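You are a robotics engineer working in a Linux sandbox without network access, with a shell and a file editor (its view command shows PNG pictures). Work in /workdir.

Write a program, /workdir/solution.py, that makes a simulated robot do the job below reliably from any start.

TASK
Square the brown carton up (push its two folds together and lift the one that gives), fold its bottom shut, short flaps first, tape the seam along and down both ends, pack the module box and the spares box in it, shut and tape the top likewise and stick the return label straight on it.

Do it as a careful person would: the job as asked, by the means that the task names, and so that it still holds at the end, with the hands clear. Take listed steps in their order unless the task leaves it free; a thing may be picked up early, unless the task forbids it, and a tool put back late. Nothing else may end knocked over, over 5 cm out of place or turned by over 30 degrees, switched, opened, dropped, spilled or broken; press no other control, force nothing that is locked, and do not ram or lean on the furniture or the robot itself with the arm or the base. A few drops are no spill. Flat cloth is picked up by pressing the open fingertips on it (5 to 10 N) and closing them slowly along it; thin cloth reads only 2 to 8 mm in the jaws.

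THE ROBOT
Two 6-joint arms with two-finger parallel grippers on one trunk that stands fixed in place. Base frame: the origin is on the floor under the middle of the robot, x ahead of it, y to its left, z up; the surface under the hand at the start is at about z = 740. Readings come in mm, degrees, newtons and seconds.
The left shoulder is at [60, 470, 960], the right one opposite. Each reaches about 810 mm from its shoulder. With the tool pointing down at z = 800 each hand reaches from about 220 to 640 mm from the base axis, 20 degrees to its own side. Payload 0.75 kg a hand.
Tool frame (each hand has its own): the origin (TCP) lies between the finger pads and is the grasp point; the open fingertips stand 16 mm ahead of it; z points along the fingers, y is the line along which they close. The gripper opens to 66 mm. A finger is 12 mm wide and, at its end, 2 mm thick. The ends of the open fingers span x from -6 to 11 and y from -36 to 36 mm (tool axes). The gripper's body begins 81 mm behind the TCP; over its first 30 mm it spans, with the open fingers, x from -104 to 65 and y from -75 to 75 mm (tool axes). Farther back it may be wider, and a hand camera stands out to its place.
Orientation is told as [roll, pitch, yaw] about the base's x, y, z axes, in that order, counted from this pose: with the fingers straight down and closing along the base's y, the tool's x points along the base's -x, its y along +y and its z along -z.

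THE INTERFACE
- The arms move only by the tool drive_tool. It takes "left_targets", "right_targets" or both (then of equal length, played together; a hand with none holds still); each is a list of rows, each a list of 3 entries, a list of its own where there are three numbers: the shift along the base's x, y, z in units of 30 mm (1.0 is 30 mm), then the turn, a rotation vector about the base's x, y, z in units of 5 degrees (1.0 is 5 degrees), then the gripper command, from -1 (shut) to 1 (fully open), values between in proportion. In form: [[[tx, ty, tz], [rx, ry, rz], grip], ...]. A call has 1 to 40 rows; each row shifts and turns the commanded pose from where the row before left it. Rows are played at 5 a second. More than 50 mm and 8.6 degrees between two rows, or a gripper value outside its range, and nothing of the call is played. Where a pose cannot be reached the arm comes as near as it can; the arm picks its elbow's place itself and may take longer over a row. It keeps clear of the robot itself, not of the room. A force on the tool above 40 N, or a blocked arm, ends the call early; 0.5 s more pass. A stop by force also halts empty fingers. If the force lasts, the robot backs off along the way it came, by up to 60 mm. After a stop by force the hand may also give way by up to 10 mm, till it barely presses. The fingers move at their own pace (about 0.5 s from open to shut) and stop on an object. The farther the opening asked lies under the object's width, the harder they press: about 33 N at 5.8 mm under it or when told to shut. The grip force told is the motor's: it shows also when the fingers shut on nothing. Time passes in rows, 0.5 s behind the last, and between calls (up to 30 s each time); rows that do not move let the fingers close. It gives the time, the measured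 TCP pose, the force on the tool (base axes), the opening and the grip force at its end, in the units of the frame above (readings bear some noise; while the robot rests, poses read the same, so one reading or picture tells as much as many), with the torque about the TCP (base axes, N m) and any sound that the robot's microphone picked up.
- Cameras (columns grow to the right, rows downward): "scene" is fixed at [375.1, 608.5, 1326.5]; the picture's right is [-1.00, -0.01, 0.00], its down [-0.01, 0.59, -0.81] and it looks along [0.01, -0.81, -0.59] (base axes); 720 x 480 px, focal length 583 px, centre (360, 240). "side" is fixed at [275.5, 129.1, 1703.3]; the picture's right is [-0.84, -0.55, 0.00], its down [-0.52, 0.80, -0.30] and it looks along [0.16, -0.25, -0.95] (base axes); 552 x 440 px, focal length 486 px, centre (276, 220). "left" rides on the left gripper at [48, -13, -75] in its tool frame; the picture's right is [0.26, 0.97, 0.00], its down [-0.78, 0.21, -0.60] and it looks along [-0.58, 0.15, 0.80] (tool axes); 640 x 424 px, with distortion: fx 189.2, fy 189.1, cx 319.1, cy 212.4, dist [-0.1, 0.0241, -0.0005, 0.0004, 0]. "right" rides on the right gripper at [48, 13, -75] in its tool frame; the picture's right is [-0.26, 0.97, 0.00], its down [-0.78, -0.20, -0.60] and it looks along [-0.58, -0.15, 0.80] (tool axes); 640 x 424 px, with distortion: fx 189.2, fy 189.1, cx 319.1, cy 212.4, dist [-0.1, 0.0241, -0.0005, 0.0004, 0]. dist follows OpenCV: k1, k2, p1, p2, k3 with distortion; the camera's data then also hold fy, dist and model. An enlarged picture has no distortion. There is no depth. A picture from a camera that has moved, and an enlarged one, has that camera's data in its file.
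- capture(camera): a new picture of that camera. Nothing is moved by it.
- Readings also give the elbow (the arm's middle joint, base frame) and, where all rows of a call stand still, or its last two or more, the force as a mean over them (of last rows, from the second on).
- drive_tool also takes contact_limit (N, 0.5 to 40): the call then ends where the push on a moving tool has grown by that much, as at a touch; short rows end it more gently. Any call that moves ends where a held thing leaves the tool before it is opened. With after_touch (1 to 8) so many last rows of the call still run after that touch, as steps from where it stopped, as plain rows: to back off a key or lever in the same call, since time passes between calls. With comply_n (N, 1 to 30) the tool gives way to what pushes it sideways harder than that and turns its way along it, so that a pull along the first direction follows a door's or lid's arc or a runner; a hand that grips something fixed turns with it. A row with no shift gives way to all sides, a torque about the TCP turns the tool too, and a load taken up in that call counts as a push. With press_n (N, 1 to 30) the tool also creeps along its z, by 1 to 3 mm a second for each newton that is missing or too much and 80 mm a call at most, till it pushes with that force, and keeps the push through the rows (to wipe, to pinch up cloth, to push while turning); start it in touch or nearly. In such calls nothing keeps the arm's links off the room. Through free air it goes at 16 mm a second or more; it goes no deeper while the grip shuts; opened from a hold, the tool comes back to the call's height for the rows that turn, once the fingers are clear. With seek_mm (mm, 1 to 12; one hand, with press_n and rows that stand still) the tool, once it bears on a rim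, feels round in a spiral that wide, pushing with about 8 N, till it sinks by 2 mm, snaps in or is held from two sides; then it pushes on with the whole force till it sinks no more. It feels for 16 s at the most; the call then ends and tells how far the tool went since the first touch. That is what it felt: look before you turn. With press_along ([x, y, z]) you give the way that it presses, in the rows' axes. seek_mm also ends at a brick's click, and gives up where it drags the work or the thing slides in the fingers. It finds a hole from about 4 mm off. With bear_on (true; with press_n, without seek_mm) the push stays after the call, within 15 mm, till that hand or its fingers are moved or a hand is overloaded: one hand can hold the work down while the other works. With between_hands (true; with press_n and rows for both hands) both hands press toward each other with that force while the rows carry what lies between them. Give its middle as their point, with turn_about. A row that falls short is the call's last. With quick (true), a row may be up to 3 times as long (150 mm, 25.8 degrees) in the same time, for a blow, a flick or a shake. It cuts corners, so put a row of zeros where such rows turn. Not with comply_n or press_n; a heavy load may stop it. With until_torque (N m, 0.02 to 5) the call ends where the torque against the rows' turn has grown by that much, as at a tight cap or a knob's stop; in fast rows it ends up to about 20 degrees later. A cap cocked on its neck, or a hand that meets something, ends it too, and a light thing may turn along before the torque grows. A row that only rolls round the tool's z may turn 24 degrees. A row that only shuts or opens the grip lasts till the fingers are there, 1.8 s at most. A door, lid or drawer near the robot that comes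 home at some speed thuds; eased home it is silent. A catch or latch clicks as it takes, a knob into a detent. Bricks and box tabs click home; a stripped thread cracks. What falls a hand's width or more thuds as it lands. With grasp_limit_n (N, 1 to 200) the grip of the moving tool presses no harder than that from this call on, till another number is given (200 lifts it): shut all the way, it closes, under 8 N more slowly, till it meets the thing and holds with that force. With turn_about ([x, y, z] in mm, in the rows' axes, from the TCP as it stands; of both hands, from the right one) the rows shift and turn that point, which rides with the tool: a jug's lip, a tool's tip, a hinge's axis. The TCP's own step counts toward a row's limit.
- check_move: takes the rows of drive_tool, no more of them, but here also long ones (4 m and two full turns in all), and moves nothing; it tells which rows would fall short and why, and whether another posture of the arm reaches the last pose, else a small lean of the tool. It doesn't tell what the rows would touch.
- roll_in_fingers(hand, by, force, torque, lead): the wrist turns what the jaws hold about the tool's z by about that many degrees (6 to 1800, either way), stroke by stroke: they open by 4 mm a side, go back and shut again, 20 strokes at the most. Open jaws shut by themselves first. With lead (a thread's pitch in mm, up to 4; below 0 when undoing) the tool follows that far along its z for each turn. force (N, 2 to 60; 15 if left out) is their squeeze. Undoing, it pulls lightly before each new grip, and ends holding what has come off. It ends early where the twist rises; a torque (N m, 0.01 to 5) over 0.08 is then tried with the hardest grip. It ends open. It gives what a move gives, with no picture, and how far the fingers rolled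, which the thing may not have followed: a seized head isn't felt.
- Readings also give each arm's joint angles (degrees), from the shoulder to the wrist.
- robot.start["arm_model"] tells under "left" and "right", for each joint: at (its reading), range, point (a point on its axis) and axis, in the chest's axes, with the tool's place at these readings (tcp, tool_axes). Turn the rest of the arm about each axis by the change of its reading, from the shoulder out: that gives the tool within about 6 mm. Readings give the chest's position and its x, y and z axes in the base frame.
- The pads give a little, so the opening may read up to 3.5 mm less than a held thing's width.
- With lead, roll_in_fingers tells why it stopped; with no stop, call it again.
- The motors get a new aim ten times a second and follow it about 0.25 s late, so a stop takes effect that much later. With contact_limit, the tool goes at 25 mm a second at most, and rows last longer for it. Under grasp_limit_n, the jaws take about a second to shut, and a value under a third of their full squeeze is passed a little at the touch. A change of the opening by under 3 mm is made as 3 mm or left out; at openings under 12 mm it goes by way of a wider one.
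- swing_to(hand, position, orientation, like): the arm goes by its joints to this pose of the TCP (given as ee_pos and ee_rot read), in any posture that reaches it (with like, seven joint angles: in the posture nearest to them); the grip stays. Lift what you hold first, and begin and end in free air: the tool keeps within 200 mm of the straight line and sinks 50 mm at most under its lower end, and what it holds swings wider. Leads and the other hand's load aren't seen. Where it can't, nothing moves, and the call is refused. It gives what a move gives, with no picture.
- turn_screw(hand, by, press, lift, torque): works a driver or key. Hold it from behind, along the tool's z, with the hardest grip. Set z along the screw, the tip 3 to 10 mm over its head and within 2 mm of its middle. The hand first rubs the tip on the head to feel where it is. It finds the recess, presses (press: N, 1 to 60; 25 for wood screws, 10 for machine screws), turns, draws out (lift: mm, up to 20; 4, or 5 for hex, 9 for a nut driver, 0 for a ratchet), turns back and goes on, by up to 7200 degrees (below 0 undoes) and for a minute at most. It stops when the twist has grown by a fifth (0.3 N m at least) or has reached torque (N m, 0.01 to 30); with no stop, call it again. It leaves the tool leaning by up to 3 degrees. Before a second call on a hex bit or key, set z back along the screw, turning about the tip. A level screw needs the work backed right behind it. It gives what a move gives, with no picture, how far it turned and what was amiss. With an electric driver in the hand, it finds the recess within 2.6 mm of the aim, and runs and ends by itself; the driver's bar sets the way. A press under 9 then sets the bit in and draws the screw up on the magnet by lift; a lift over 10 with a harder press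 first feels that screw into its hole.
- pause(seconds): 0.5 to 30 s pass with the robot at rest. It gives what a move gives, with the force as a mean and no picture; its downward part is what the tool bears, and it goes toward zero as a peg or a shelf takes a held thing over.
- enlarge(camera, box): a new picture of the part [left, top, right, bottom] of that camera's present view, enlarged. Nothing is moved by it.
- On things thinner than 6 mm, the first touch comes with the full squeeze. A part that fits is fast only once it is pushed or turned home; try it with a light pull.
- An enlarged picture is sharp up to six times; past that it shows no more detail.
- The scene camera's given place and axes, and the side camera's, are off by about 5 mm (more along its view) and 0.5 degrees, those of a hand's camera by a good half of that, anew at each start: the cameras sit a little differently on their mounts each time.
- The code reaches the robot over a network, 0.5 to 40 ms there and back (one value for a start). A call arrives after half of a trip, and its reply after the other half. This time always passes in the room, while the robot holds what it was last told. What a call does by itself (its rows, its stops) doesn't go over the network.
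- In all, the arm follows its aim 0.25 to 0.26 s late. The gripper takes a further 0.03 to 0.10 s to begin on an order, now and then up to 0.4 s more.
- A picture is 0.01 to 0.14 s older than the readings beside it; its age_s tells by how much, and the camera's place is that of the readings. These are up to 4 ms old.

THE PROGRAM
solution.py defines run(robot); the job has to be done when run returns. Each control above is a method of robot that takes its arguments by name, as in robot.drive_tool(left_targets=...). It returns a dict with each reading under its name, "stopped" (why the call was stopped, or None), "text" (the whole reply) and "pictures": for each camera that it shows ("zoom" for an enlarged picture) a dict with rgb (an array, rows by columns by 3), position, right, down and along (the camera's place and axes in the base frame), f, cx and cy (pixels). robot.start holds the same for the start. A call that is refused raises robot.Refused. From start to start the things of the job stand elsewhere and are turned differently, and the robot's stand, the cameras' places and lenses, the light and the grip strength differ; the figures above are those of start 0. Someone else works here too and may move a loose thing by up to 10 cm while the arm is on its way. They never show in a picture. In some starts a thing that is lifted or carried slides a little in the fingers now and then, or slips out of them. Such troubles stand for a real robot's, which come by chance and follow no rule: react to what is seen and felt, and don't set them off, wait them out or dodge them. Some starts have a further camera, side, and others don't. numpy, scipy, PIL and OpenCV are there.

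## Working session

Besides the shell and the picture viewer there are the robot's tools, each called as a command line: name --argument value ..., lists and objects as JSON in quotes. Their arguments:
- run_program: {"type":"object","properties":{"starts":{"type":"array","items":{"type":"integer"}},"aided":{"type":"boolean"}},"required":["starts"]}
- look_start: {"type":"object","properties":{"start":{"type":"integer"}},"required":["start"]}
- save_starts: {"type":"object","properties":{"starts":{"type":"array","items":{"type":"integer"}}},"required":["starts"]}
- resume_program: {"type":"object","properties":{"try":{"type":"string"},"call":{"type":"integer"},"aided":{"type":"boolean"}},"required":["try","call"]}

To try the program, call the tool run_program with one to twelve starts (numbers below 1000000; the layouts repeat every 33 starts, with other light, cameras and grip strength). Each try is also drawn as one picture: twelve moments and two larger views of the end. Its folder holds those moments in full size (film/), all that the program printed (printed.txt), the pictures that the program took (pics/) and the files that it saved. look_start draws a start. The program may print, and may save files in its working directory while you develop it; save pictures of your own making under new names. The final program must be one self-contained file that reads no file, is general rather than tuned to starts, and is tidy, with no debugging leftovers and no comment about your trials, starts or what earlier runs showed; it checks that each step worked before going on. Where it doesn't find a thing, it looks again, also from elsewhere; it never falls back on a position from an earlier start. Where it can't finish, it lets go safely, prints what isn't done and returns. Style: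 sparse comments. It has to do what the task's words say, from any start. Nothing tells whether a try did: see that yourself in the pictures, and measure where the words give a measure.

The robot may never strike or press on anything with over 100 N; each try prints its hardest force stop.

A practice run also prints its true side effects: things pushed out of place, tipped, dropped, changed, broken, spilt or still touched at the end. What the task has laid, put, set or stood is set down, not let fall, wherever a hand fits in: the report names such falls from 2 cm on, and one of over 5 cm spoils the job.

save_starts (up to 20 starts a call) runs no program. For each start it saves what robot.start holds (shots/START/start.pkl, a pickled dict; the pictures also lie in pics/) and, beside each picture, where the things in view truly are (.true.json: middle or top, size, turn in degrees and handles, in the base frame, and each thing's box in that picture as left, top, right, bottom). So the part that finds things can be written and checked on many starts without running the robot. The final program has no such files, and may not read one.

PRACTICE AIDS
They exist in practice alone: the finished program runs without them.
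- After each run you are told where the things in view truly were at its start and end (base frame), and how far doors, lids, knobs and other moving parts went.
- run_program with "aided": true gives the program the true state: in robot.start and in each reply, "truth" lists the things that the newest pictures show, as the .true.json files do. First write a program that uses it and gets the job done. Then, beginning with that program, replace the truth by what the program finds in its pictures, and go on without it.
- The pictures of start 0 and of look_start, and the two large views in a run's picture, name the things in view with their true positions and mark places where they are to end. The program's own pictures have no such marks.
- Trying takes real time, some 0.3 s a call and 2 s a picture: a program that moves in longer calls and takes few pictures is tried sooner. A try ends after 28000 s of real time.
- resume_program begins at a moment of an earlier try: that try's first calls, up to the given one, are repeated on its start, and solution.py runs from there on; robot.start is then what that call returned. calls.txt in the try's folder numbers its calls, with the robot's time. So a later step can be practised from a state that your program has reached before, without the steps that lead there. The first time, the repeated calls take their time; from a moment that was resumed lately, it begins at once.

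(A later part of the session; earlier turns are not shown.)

View /tmp/m.png

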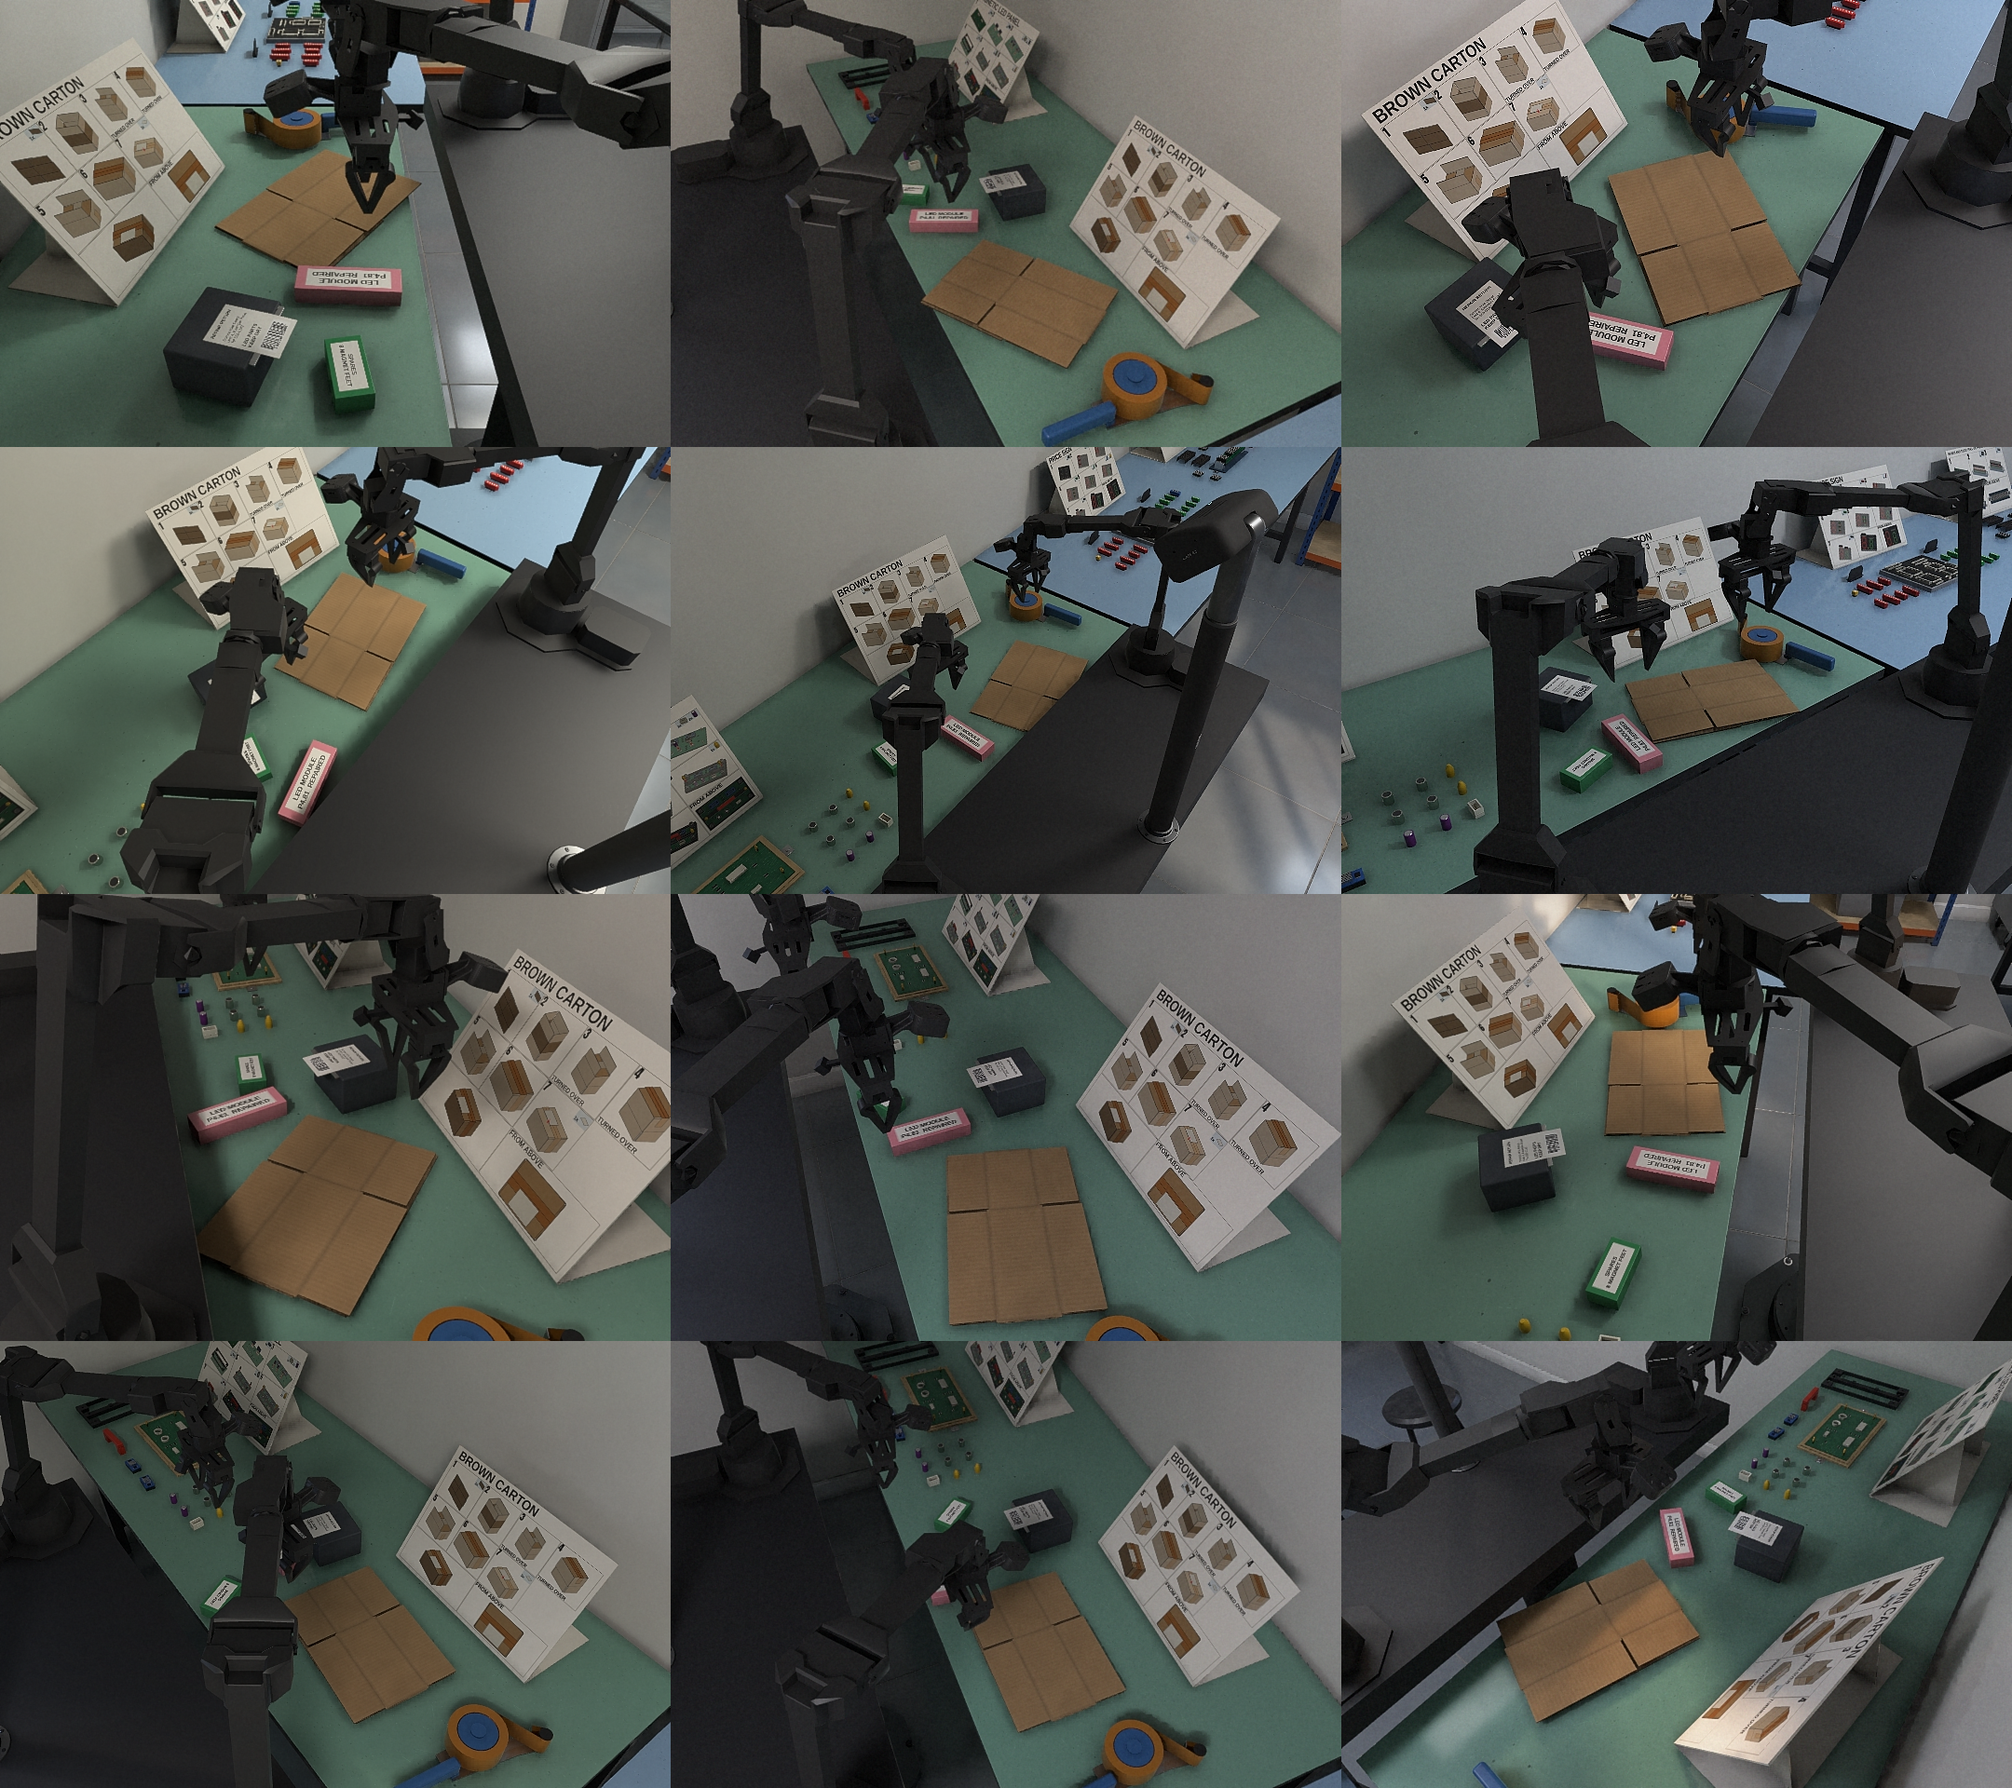

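View /tmp/m2.png

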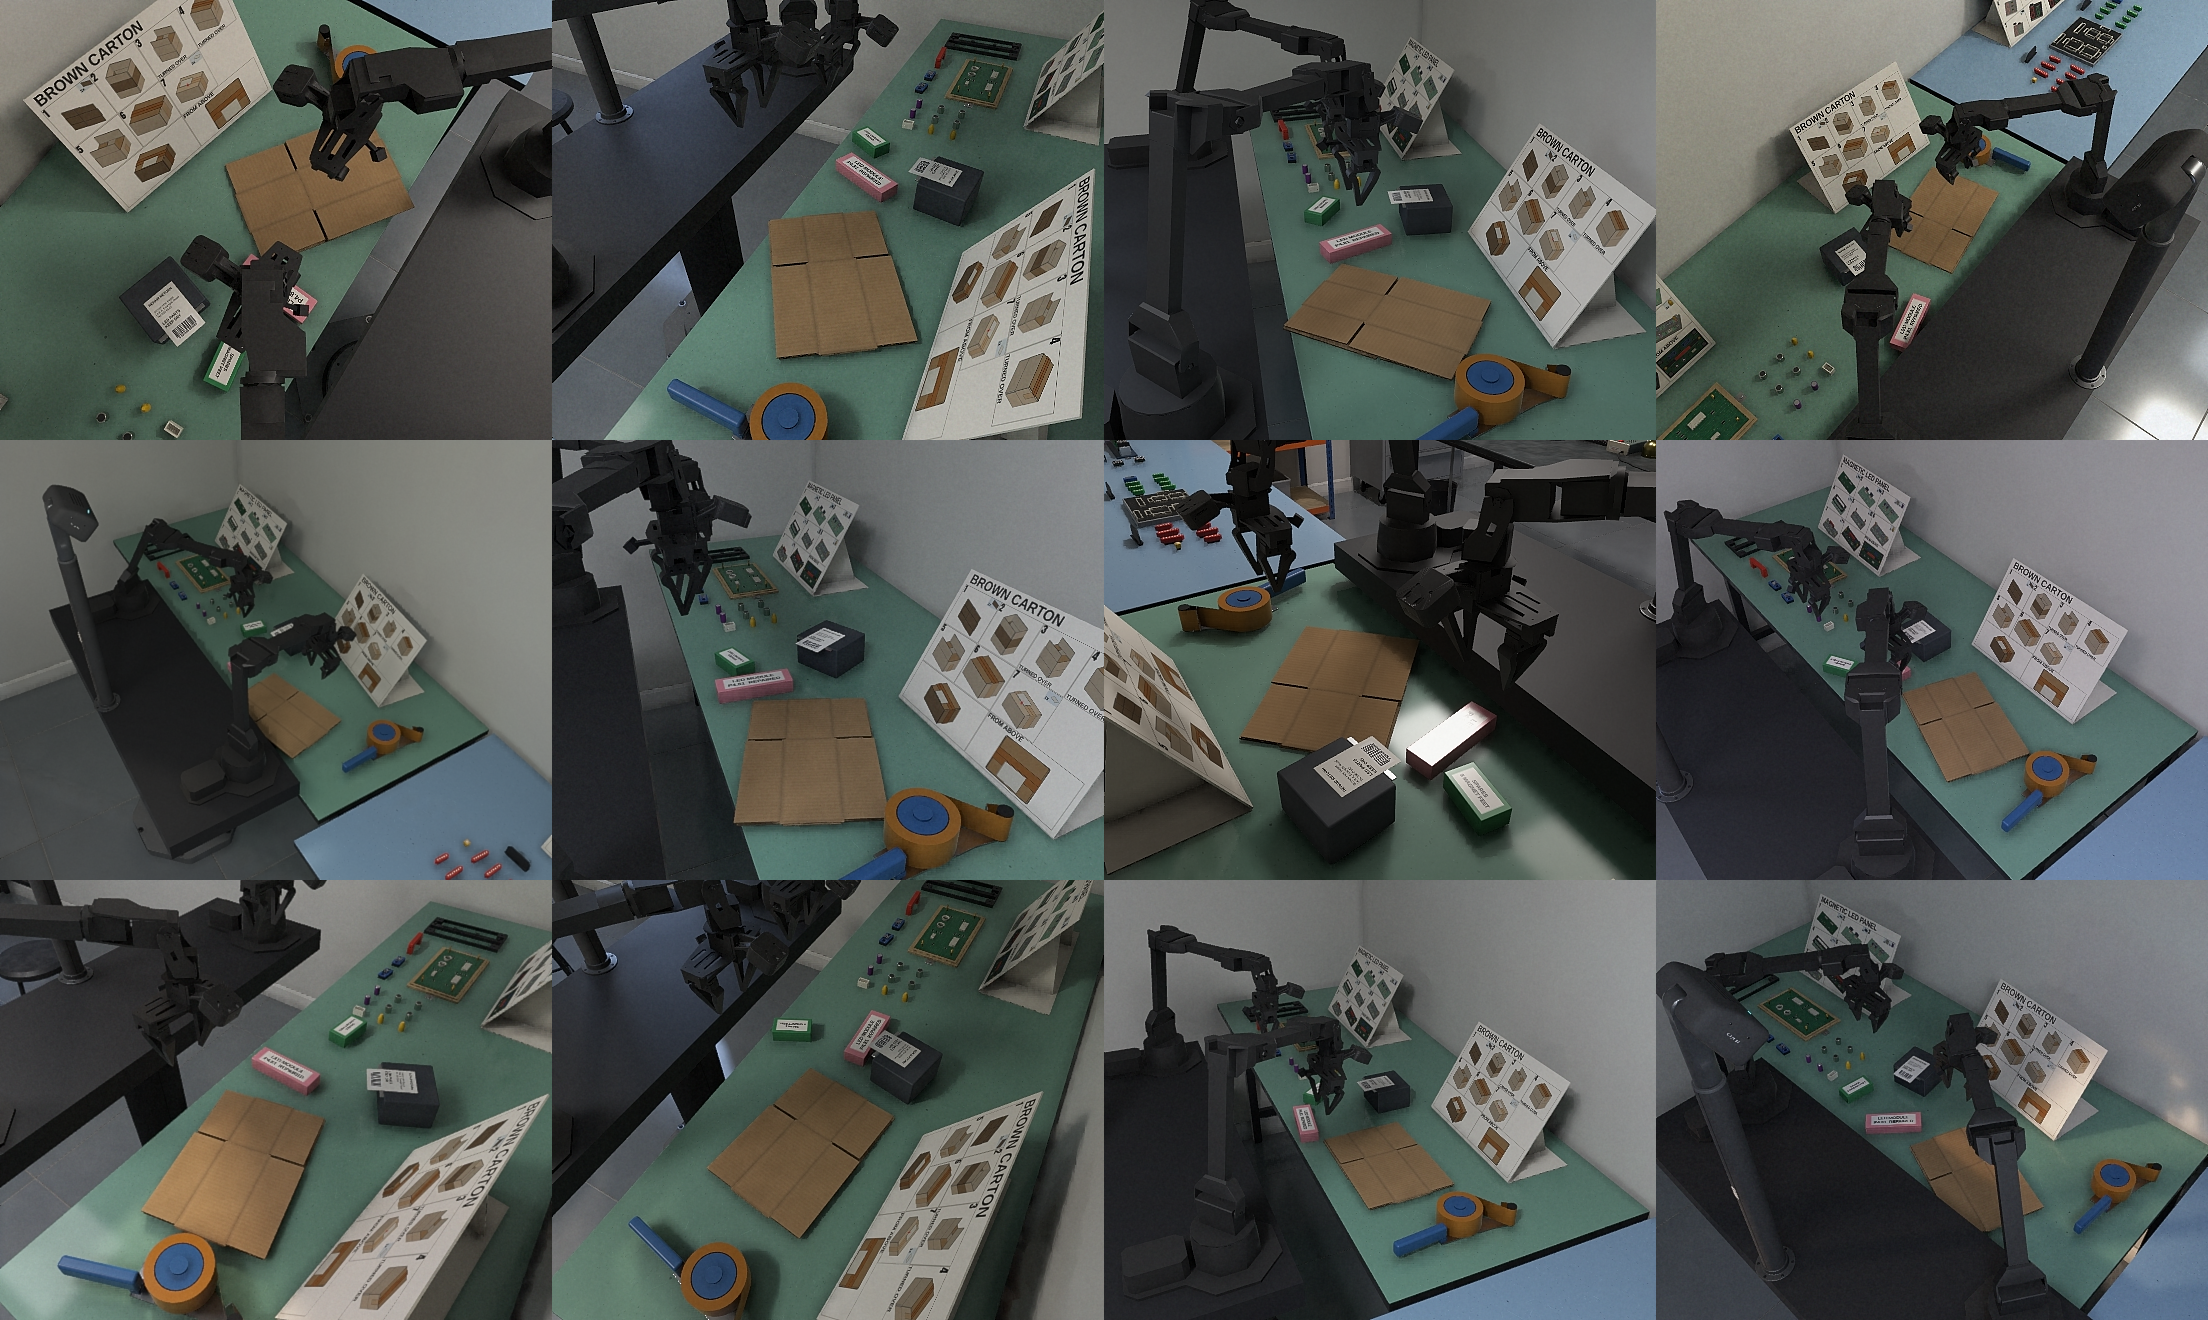

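```bash
cd /workdir; cat > solution.py <<'E'
import numpy as np, json
from PIL import Image
def run(robot):
    print([m for m in dir(robot) if not m.startswith('_')])
    print(json.dumps(robot.start.get('truth')))
    def z(cam,box,name):
        r=robot.enlarge(camera=cam,box=box)
        p=r['pictures']['zoom']
        print(name,p['rgb'].shape,{k:v for k,v in p.items() if k!='rgb'})
        Image.fromarray(p['rgb']).save(name+'.png')
        return r
    r=robot.drive_tool(right_targets=[[[-0.5,0,0.5],[0,0,0],1]]*6)
    print(r['text']); print(list(r.keys()), list(r['pictures']))
    z('scene',[420,40,720,240],'leaf1')
    z('scene',[420,220,720,420],'leaf2')
    z('side',[60,130,190,210],'gun1')
    z('side',[200,270,320,380],'label1')
E
```

```text
(no output)
```

run_program --starts '[6]' --aided true

```text
start 6: the program ran to its end; ended at 3 s after 5 calls; force stops 0; side effects: none; picture: runs/003_start6/film.png
truly, at the start (base frame, mm): brown carton middle [412.0, -171.0, 742.0], turned -133.0 degrees; module box middle [279.0, 4.0, 755.0], turned 14.0 degrees; brown carton inside top [382.0, -142.0, 813.0], turned -133.0 degrees; spares box middle [323.0, 116.0, 756.0], turned 84.0 degrees; return label middle [462.0, 28.0, 815.0], turned -81.0 degrees; brown carton front top flap middle [473.0, -229.0, 742.0], turned to 0.0 degrees (shut 90.0, open 0.0); brown carton left top flap middle [491.0, -204.0, 748.0], turned to 0.0 degrees (shut 90.0, open 0.0); brown carton back top flap middle [377.0, -330.0, 751.0], turned to 0.0 degrees (shut 90.0, open 0.0); brown carton left wall middle [433.0, -149.0, 748.0], turned to 2.0 degrees (shut 90.0, open 0.0); brown carton back wall middle [316.0, -272.0, 751.0], turned to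 178.0 degrees (shut 90.0, open 0.0); brown carton right top flap middle [353.0, -349.0, 744.0], turned to -0.0 degrees (shut 90.0, open 0.0); leaflet middle [695.0, -242.0, 873.0], turned -89.0 degrees; label feeder middle [494.0, 33.0, 777.0], turned -81.0 degrees; brown carton right wall middle [295.0, -294.0, 744.0], turned to 2.0 degrees (shut 90.0, open 0.0); brown carton left bottom flap middle [375.0, -94.0, 748.0], turned to 0.0 degrees (shut 90.0, open 0.0); brown carton front bottom flap middle [351.0, -113.0, 742.0], turned to 0.0 degrees (shut 90.0, open 0.0)
truly, at the end (base frame, mm): brown carton middle [412.0, -171.0, 742.0], turned -133.0 degrees; module box middle [279.0, 4.0, 755.0], turned 14.0 degrees; brown carton inside top [382.0, -142.0, 813.0], turned -133.0 degrees; spares box middle [323.0, 116.0, 756.0], turned 84.0 degrees; return label middle [462.0, 28.0, 815.0], turned -81.0 degrees; label feeder middle [494.0, 33.0, 777.0], turned -81.0 degrees; guide pin middle [340.0, 310.0, 753.0], turned -87.0 degrees; guide pin middle [400.0, 310.0, 753.0], turned -95.0 degrees; brown carton left bottom flap middle [375.0, -94.0, 748.0], turned to 0.0 degrees (shut 90.0, open 0.0); power socket middle [275.0, 310.0, 749.0], turned 3.0 degrees; brown carton back wall middle [316.0, -272.0, 751.0], turned to 178.0 degrees (shut 90.0, open 0.0); brown carton back top flap middle [377.0, -330.0, 751.0], turned to 0.0 degrees (shut 90.0, open 0.0); brown carton right wall middle [295.0, -294.0, 744.0], turned to 2.0 degrees (shut 90.0, open 0.0); brown carton right top flap middle [353.0, -349.0, 744.0], turned to -0.0 degrees (shut 90.0, open 0.0); brown carton front bottom flap middle [351.0, -113.0, 742.0], turned to 0.0 degrees (shut 90.0, open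 0.0); brown carton front top flap middle [473.0, -229.0, 742.0], turned to 0.0 degrees (shut 90.0, open 0.0)
truly, parts that move: brown carton front top flap turns from 90 (shut) to 0 (open) degrees: 0 at the start, 0 to 0 on the way, 0 at the end; brown carton left top flap turns from 90 (shut) to 0 (open) degrees: 0 at the start, 0 to 0 on the way, 0 at the end; brown carton back top flap turns from 90 (shut) to 0 (open) degrees: 0 at the start, 0 to 0 on the way, 0 at the end; brown carton left wall turns from 90 (shut) to 0 (open) degrees: 2 at the start, 2 to 2 on the way, 2 at the end; brown carton back wall turns from 90 (shut) to 0 (open) degrees: 178 at the start, 178 to 178 on the way, 178 at the end; brown carton right top flap turns from 90 (shut) to 0 (open) degrees: -0 at the start, -0 to -0 on the way, -0 at the end; brown carton right wall turns from 90 (shut) to 0 (open) degrees: 2 at the start, 2 to 2 on the way, 2 at the end; brown carton left bottom flap turns from 90 (shut) to 0 (open) degrees: 0 at the start, 0 to 0 on the way, 0 at the end
, 0.03], "pivot": [401.0, -119.0, 748.0], "now": 0.0, "shut_open": [90.0, 0.0]}, {"name": "brown carton front bottom flap", "centre": [351.0, -113.0, 742.0], "handles": [[354.0, -71.0, 742.0]], "moves": "turns", "axis": [0.69, 0.73, 0.0], "pivot": [377.0, -138.0, 742.0], "now": 0.0, "shut_open": [90.0, 0.0]}]
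clock: 1.8
left_ee_pos: [335.0, 110.2, 984.9]
left_ee_rot: [0.9, 0.5, -0.2]
left_contact_force: [1.4, -0.2, 0.3]
left_moment: [-0.12, -0.01, -0.01]
left_gripper_width: 66.0
left_grip_force: 0.0
left_joint angles: [52.7, 20.1, 0.0, 77.0, -0.1, 84.0, 52.4]
left_elbow: [156.1, 344.0, 1220.9]
right_ee_pos: [376.2, -266.3, 1059.8]
right_ee_rot: [-0.4, 0.7, 0.2]
right_contact_force: [8.2, 6.2, 1.6]
right_moment: [0.16, -0.23, 0.06]
right_gripper_width: 66.0
right_grip_force: 0.0
right_joint angles: [32.8, 3.7, 0.0, 85.6, 0.0, 91.6, 32.5]
right_elbow: [126.1, -427.4, 1256.0]
right joints allow a turn about the tool's z of: [140.0, -200.0]
chest position: [0.1, 0.1, 960.0]
chest axes: [[1.0, 0.0, 0.0], [0.0, 1.0, 0.0], [0.0, 0.0, 1.0]]
['stopped', 'text', 'clock', 'left_ee_pos', 'left_ee_rot', 'left_contact_force', 'left_moment', 'left_gripper_width', 'left_grip_force', 'left_joint angles', 'left_elbow', 'right_ee_pos', 'right_ee_rot', 'right_contact_force', 'right_moment', 'right_gripper_width', 'right_grip_force', 'right_joint angles', 'right_elbow', "right joints allow a turn about the tool's z of", 'chest position', 'chest axes', 'truth', 'pictures'] []
leaf1 (480, 720, 3) {'position': array([ 190.7, -838.9, 1383.3]), 'right': array([ 0.9529, -0.3033,  0.    ]), 'down': array([-0.1859, -0.5843, -0.79  ]), 'along': array([ 0.2396,  0.7528, -0.6131]), 'f': 1582.5, 'cx': -144.0, 'cy': 480.0, 'age_s': 0.045}
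leaf2 (480, 720, 3) {'position': array([ 190.7, -838.9, 1383.3]), 'right': array([ 0.9529, -0.3033,  0.    ]), 'down': array([-0.1859, -0.5843, -0.79  ]), 'along': array([ 0.2396,  0.7528, -0.6131]), 'f': 1582.5, 'cx': -144.0, 'cy': 48.0, 'age_s': 0.04}
gun1 (440, 552, 3) {'position': array([ 708.8,  493.6, 1355.4]), 'right': array([-0.8601,  0.5102,  0.    ]), 'down': array([ 0.2956,  0.4983, -0.815 ]), 'along': array([-0.4158, -0.701 , -0.5794]), 'f': 2347.5, 'cx': 917.2, 'cy': 432.3, 'age_s': 0.032}
label1 (440, 552, 3) {'position': array([ 708.8,  493.6, 1355.4]), 'right': array([-0.8601,  0.5102,  0.    ]), 'down': array([ 0.2956,  0.4983, -0.815 ]), 'along': array([-0.4158, -0.701 , -0.5794]), 'f': 2211.4, 'cx': 340.0, 'cy': -200.0, 'age_s': 0.023}
```

```bash
cd /workdir; ls -R runs/003_start6 | head -40; cat runs/003_start6/calls.txt; head -c 700 runs/003_start6/printed.txt; cat > /workdir/mont.py <<'E'
import sys
from PIL import Image
# usage: mont.py out cols scale files...
out,cols,scale=sys.argv[1],int(sys.argv[2]),float(sys.argv[3])
ims=[Image.open(f).convert('RGB') for f in sys.argv[4:]]
ims=[im.resize((int(im.width*scale),int(im.height*scale)),Image.LANCZOS) for im in ims]
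w=max(i.width for i in ims);h=max(i.height for i in ims)
W=Image.new('RGB',(w*cols,h*((len(ims)+cols-1)//cols)))
for i,im in enumerate(ims): W.paste(im,(i%cols*w,i//cols*h))
W.save(out)
E
cd runs/003_start6; python3 ../../mont.py /tmp/m.png 2 1 $(find . -name 'leaf*.png' | sort) $(find . -name 'gun1.png') $(find . -name 'label1.png')
```

```text
runs/003_start6:
calls.txt
film
film.png
gun1.png
label1.png
leaf1.png
leaf2.png
pics
printed.txt
solution.py

runs/003_start6/film:
00_0s.png
01_0s.png
02_0s.png
03_0s.png
04_0s.png
05_0s.png
06_3s.png
07_3s.png
08_3s.png
09_3s.png
10_3s.png
11_3s.png

runs/003_start6/pics:
000_left.json
000_left.png
000_right.json
000_right.png
000_scene.json
000_scene.png
000_side.json
000_side.png
002_zoom.json
002_zoom.png
003_zoom.json
003_zoom.png
004_zoom.json
1 1.8 s drive_tool
2 1.8 s enlarge
3 2.1 s enlarge
4 2.3 s enlarge
5 2.5 s enlarge
['Refused', 'start']
[{"name": "brown carton", "centre": [412.0, -171.0, 742.0], "size": [200.0, 96.0, 4.0], "yaw": -133.0, "tilt": 0, "foot_top_z": [740.0, 743.0]}, {"name": "module box", "centre": [279.0, 4.0, 755.0], "size": [160.0, 52.0, 30.0], "yaw": 14.0, "tilt": 0, "foot_top_z": [740.0, 770.0]}, {"name": "brown carton inside", "top": [382.0, -142.0, 813.0], "size": [188.0, 128.0], "yaw": -133.0}, {"name": "spares box", "centre": [323.0, 116.0, 756.0], "size": [95.0, 50.0, 32.0], "yaw": 84.0, "tilt": 0, "foot_top_z": [740.0, 772.0]}, {"name": "return label", "centre": [462.0, 28.0, 815.0], "size": [64.0, 100.0, 0.0], "yaw": -81.0, "tilt": 0, "foot_top_z": [814.0, 816.0]}, {"name": "bro
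```

View /tmp/m.png

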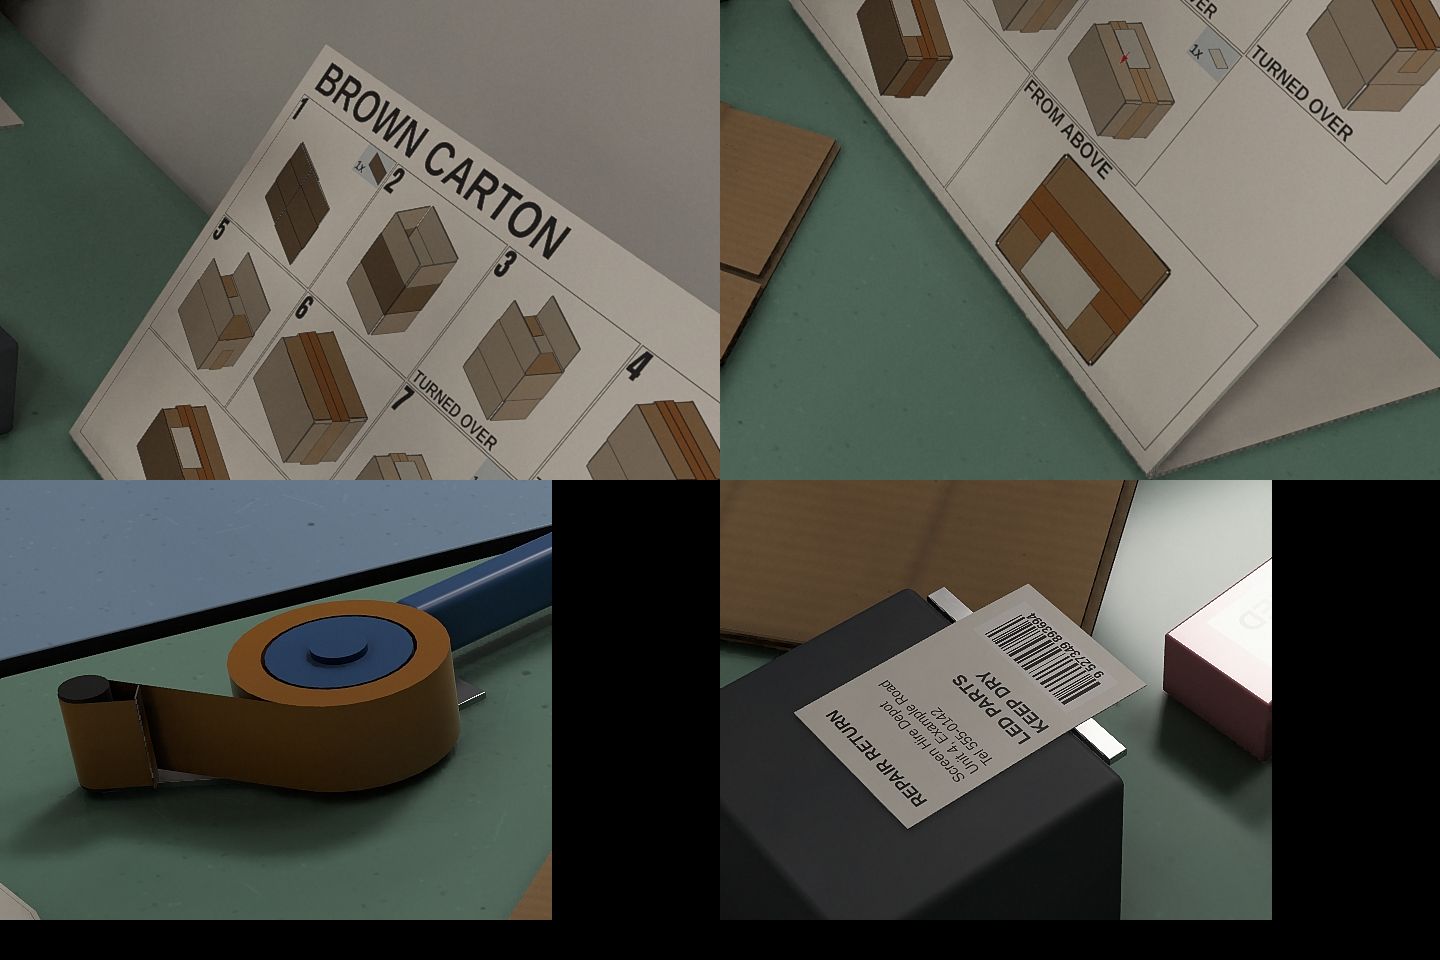

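```bash
cd /workdir; cat > solution.py <<'E'
import numpy as np, json
from PIL import Image
def proj(p,X):
    d=np.array(X)-p['position']
    return p['cx']+p['f']*d@p['right']/(d@p['along']),p['cy']+p['f']*d@p['down']/(d@p['along']),d@p['along']
def run(robot):
    T={t['name']:t for t in robot.start['truth']}
    print(T.get('blue tape gun'), T.get('leaflet'))
    def z(cam,box,name):
        r=robot.enlarge(camera=cam,box=box)
        p=r['pictures']['zoom']
        Image.fromarray(p['rgb']).save(name+'.png')
        for t in r['truth']:
            if 'gun' in t['name'] or 'tape' in t['name']: print(t)
        return r
    r=robot.drive_tool(right_targets=[[[-0.5,0,0.5],[0,0,0],1]]*6)
    z('scene',[390,360,620,480],'gun2')
    z('scene',[520,370,600,440],'gun3')
    z('side',[100,350,290,440],'gun4')
    z('scene',[430,120,670,380],'leaf')
    for i in range(3):
        r=robot.drive_tool(right_targets=[[[0.3,-0.6,-0.15],[0,0,0],1]]*6)
        r=robot.capture(camera='right')
        for t in r['truth']:
            if 'gun' in t['name'] or 'tape' in t['name']: print(t)
        Image.fromarray(r['pictures']['right']['rgb']).save(f'h{i}.png')
E
```

```text
(no output)
```

run_program --starts '[1]' --aided true

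```text
start 1: the program ran to its end; ended at 8 s after 11 calls; force stops 0; side effects: none; picture: runs/004_start1/film.png
truly, at the start (base frame, mm): brown carton middle [426.0, -99.0, 742.0], turned -57.0 degrees; module box middle [409.0, 139.0, 755.0], turned -25.0 degrees; brown carton inside top [390.0, -122.0, 813.0], turned -57.0 degrees; spares box middle [367.0, 277.0, 756.0], turned 149.0 degrees; return label middle [566.0, 150.0, 815.0], turned -96.0 degrees; brown carton left bottom flap middle [342.0, -118.0, 748.0], turned to 0.0 degrees (shut 90.0, open 0.0); brown carton front bottom flap middle [356.0, -145.0, 742.0], turned to 0.0 degrees (shut 90.0, open 0.0); brown carton left top flap middle [476.0, -30.0, 748.0], turned to 0.0 degrees (shut 90.0, open 0.0); brown carton left wall middle [409.0, -74.0, 748.0], turned to 2.0 degrees (shut 90.0, open 0.0); label feeder middle [598.0, 147.0, 777.0], turned -96.0 degrees; brown carton front top flap middle [496.0, -53.0, 742.0], turned to 0.0 degrees (shut 90.0, open 0.0); brown carton back bottom flap middle [432.0, -262.0, 751.0], turned to 0.0 degrees (shut 90.0, open 0.0); brown carton back wall middle [503.0, -216.0, 751.0], turned to 178.0 degrees (shut 90.0, open 0.0); brown carton right bottom flap middle [452.0, -285.0, 744.0], turned to -0.0 degrees (shut 90.0, open 0.0); power socket middle [425.0, 410.0, 749.0], turned 3.0 degrees; brown carton right wall middle [519.0, -241.0, 744.0], turned to 2.0 degrees (shut 90.0, open 0.0)
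truly, at the end (base frame, mm): brown carton middle [426.0, -99.0, 742.0], turned -57.0 degrees; module box middle [409.0, 139.0, 755.0], turned -25.0 degrees; brown carton inside top [390.0, -122.0, 813.0], turned -57.0 degrees; spares box middle [367.0, 277.0, 756.0], turned 149.0 degrees; return label middle [566.0, 150.0, 815.0], turned -96.0 degrees; brown carton left top flap middle [476.0, -30.0, 748.0], turned to 0.0 degrees (shut 90.0, open 0.0); brown carton left wall middle [409.0, -74.0, 748.0], turned to 2.0 degrees (shut 90.0, open 0.0); blue tape gun middle [497.0, -466.0, 769.0], turned 0.0 degrees; label feeder middle [598.0, 147.0, 777.0], turned -96.0 degrees; brown carton left bottom flap middle [342.0, -118.0, 748.0], turned to 0.0 degrees (shut 90.0, open 0.0); brown carton front top flap middle [496.0, -53.0, 742.0], turned to 0.0 degrees (shut 90.0, open 0.0); brown carton front bottom flap middle [356.0, -145.0, 742.0], turned to 0.0 degrees (shut 90.0, open 0.0); power socket middle [425.0, 410.0, 749.0], turned 3.0 degrees; brown carton right bottom flap middle [452.0, -285.0, 744.0], turned to -0.0 degrees (shut 90.0, open 0.0); brown carton back bottom flap middle [432.0, -262.0, 751.0], turned to 0.0 degrees (shut 90.0, open 0.0); guide pin middle [490.0, 410.0, 753.0], turned -87.0 degrees
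truly, parts that move: brown carton left bottom flap turns from 90 (shut) to 0 (open) degrees: 0 at the start, 0 to 0 on the way, 0 at the end; brown carton front bottom flap turns from 90 (shut) to 0 (open) degrees: 0 at the start, 0 to 0 on the way, 0 at the end; brown carton left top flap turns from 90 (shut) to 0 (open) degrees: 0 at the start, 0 to 0 on the way, 0 at the end; brown carton left wall turns from 90 (shut) to 0 (open) degrees: 2 at the start, 2 to 2 on the way, 2 at the end; brown carton front top flap turns from 90 (shut) to 0 (open) degrees: 0 at the start, 0 to 0 on the way, 0 at the end; brown carton back bottom flap turns from 90 (shut) to 0 (open) degrees: 0 at the start, 0 to 0 on the way, 0 at the end; brown carton back wall turns from 90 (shut) to 0 (open) degrees: 178 at the start, 178 to 178 on the way, 178 at the end; brown carton right bottom flap turns from 90 (shut) to 0 (open) degrees: -0 at the start, -0 to -0 on the way, -0 at the end
None None
{'name': 'blue tape gun', 'centre': [497.0, -466.0, 769.0], 'size': [307.0, 125.0, 58.0], 'yaw': 0.0, 'tilt': 0, 'foot_top_z': [740.0, 798.0], 'handles': [[404.0, -482.0, 769.0]]}
{'name': 'blue tape gun', 'centre': [497.0, -466.0, 769.0], 'size': [307.0, 125.0, 58.0], 'yaw': 0.0, 'tilt': 0, 'foot_top_z': [740.0, 798.0], 'handles': [[404.0, -482.0, 769.0]]}
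```

```bash
cd /workdir/runs/004_start1; python3 ../../mont.py /tmp/m.png 2 1 gun2.png gun3.png gun4.png leaf.png h1.png h2.png
```

```text
(no output)
```

View /tmp/m.png

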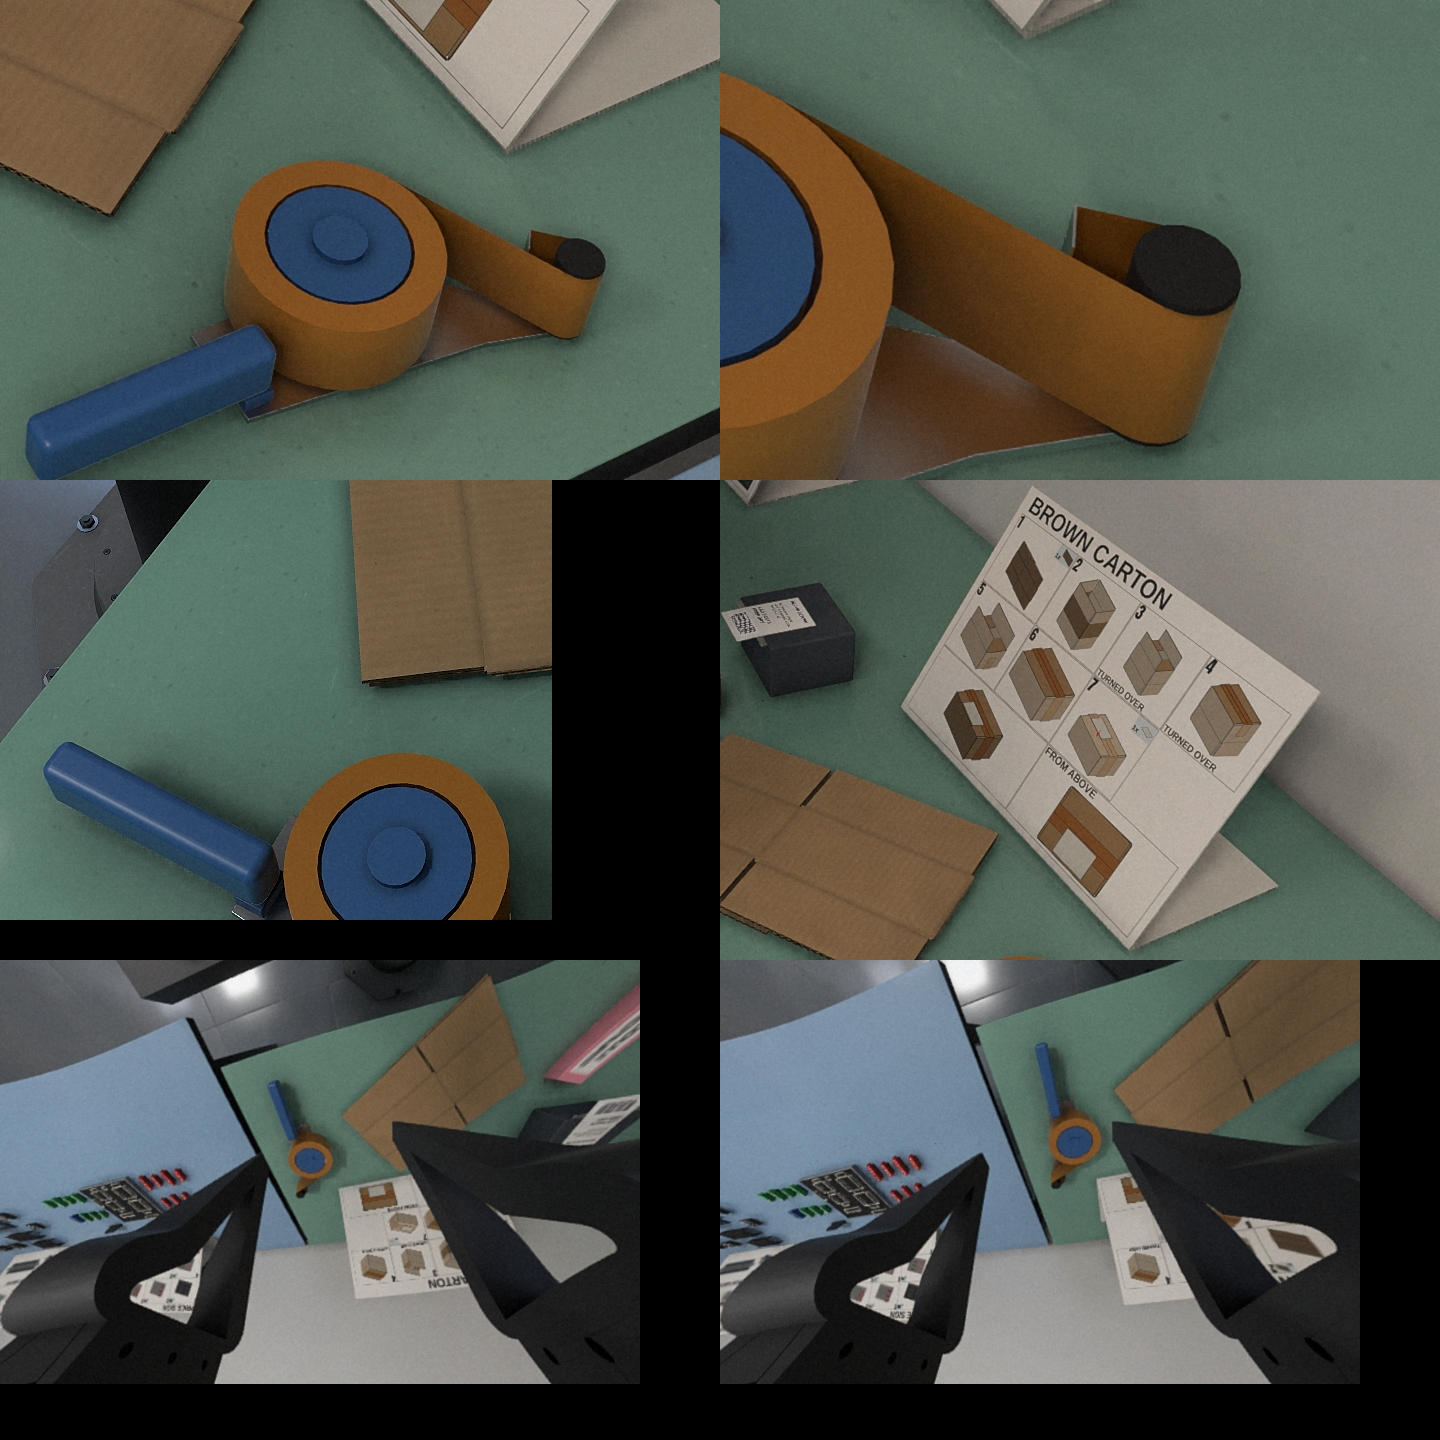

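```bash
cd /workdir; cat > solution.py <<'E'
import numpy as np, json, time
from PIL import Image
def run(robot):
    def show(tag,r):
        print(tag,r['clock'],r['stopped'],r['right_ee_pos'],r['right_ee_rot'],r['right_contact_force'],r['right_moment'],r['right_joint angles'],list(r['pictures']))
    show('start',robot.start)
    Z=[[0,0,0],[0,0,0],1]
    def mv(d,n=3,rot=(0,0,0),**k):
        r=robot.drive_tool(right_targets=[[[x/30/n for x in d],[x/5/n for x in rot],1]]*n,**k); show(f'{d} {rot} {k}',r); return r
    mv((0,0,0));mv((0,0,0))
    mv((0,0,-60));mv((0,0,0));mv((0,0,60));mv((0,0,0))
    for i in range(6): mv((2,0,0))
    for i in range(6): mv((-2,0,0))
    for i in range(6): mv((0,0,-2))
    for i in range(6): mv((0,0,2))
    for i in range(6): mv((0,2,0))
    for i in range(6): mv((0,-2,0))
    mv((0,60,0));mv((0,-60,0))
    mv((0,0,0),rot=(0,0,20));mv((0,0,0),rot=(0,0,-20))
    mv((0,0,0),rot=(0,20,0));mv((0,0,0),rot=(0,-20,0))
    r=robot.check_move(right_targets=[[[10,0,0],[0,0,0],1]]); print(r)
    r=robot.check_move(right_targets=[[[-12,0,-6],[0,0,0],1]]); print(r['text'])
    r=robot.pause(seconds=1); print(r['text'])
E
```

```text
(no output)
```

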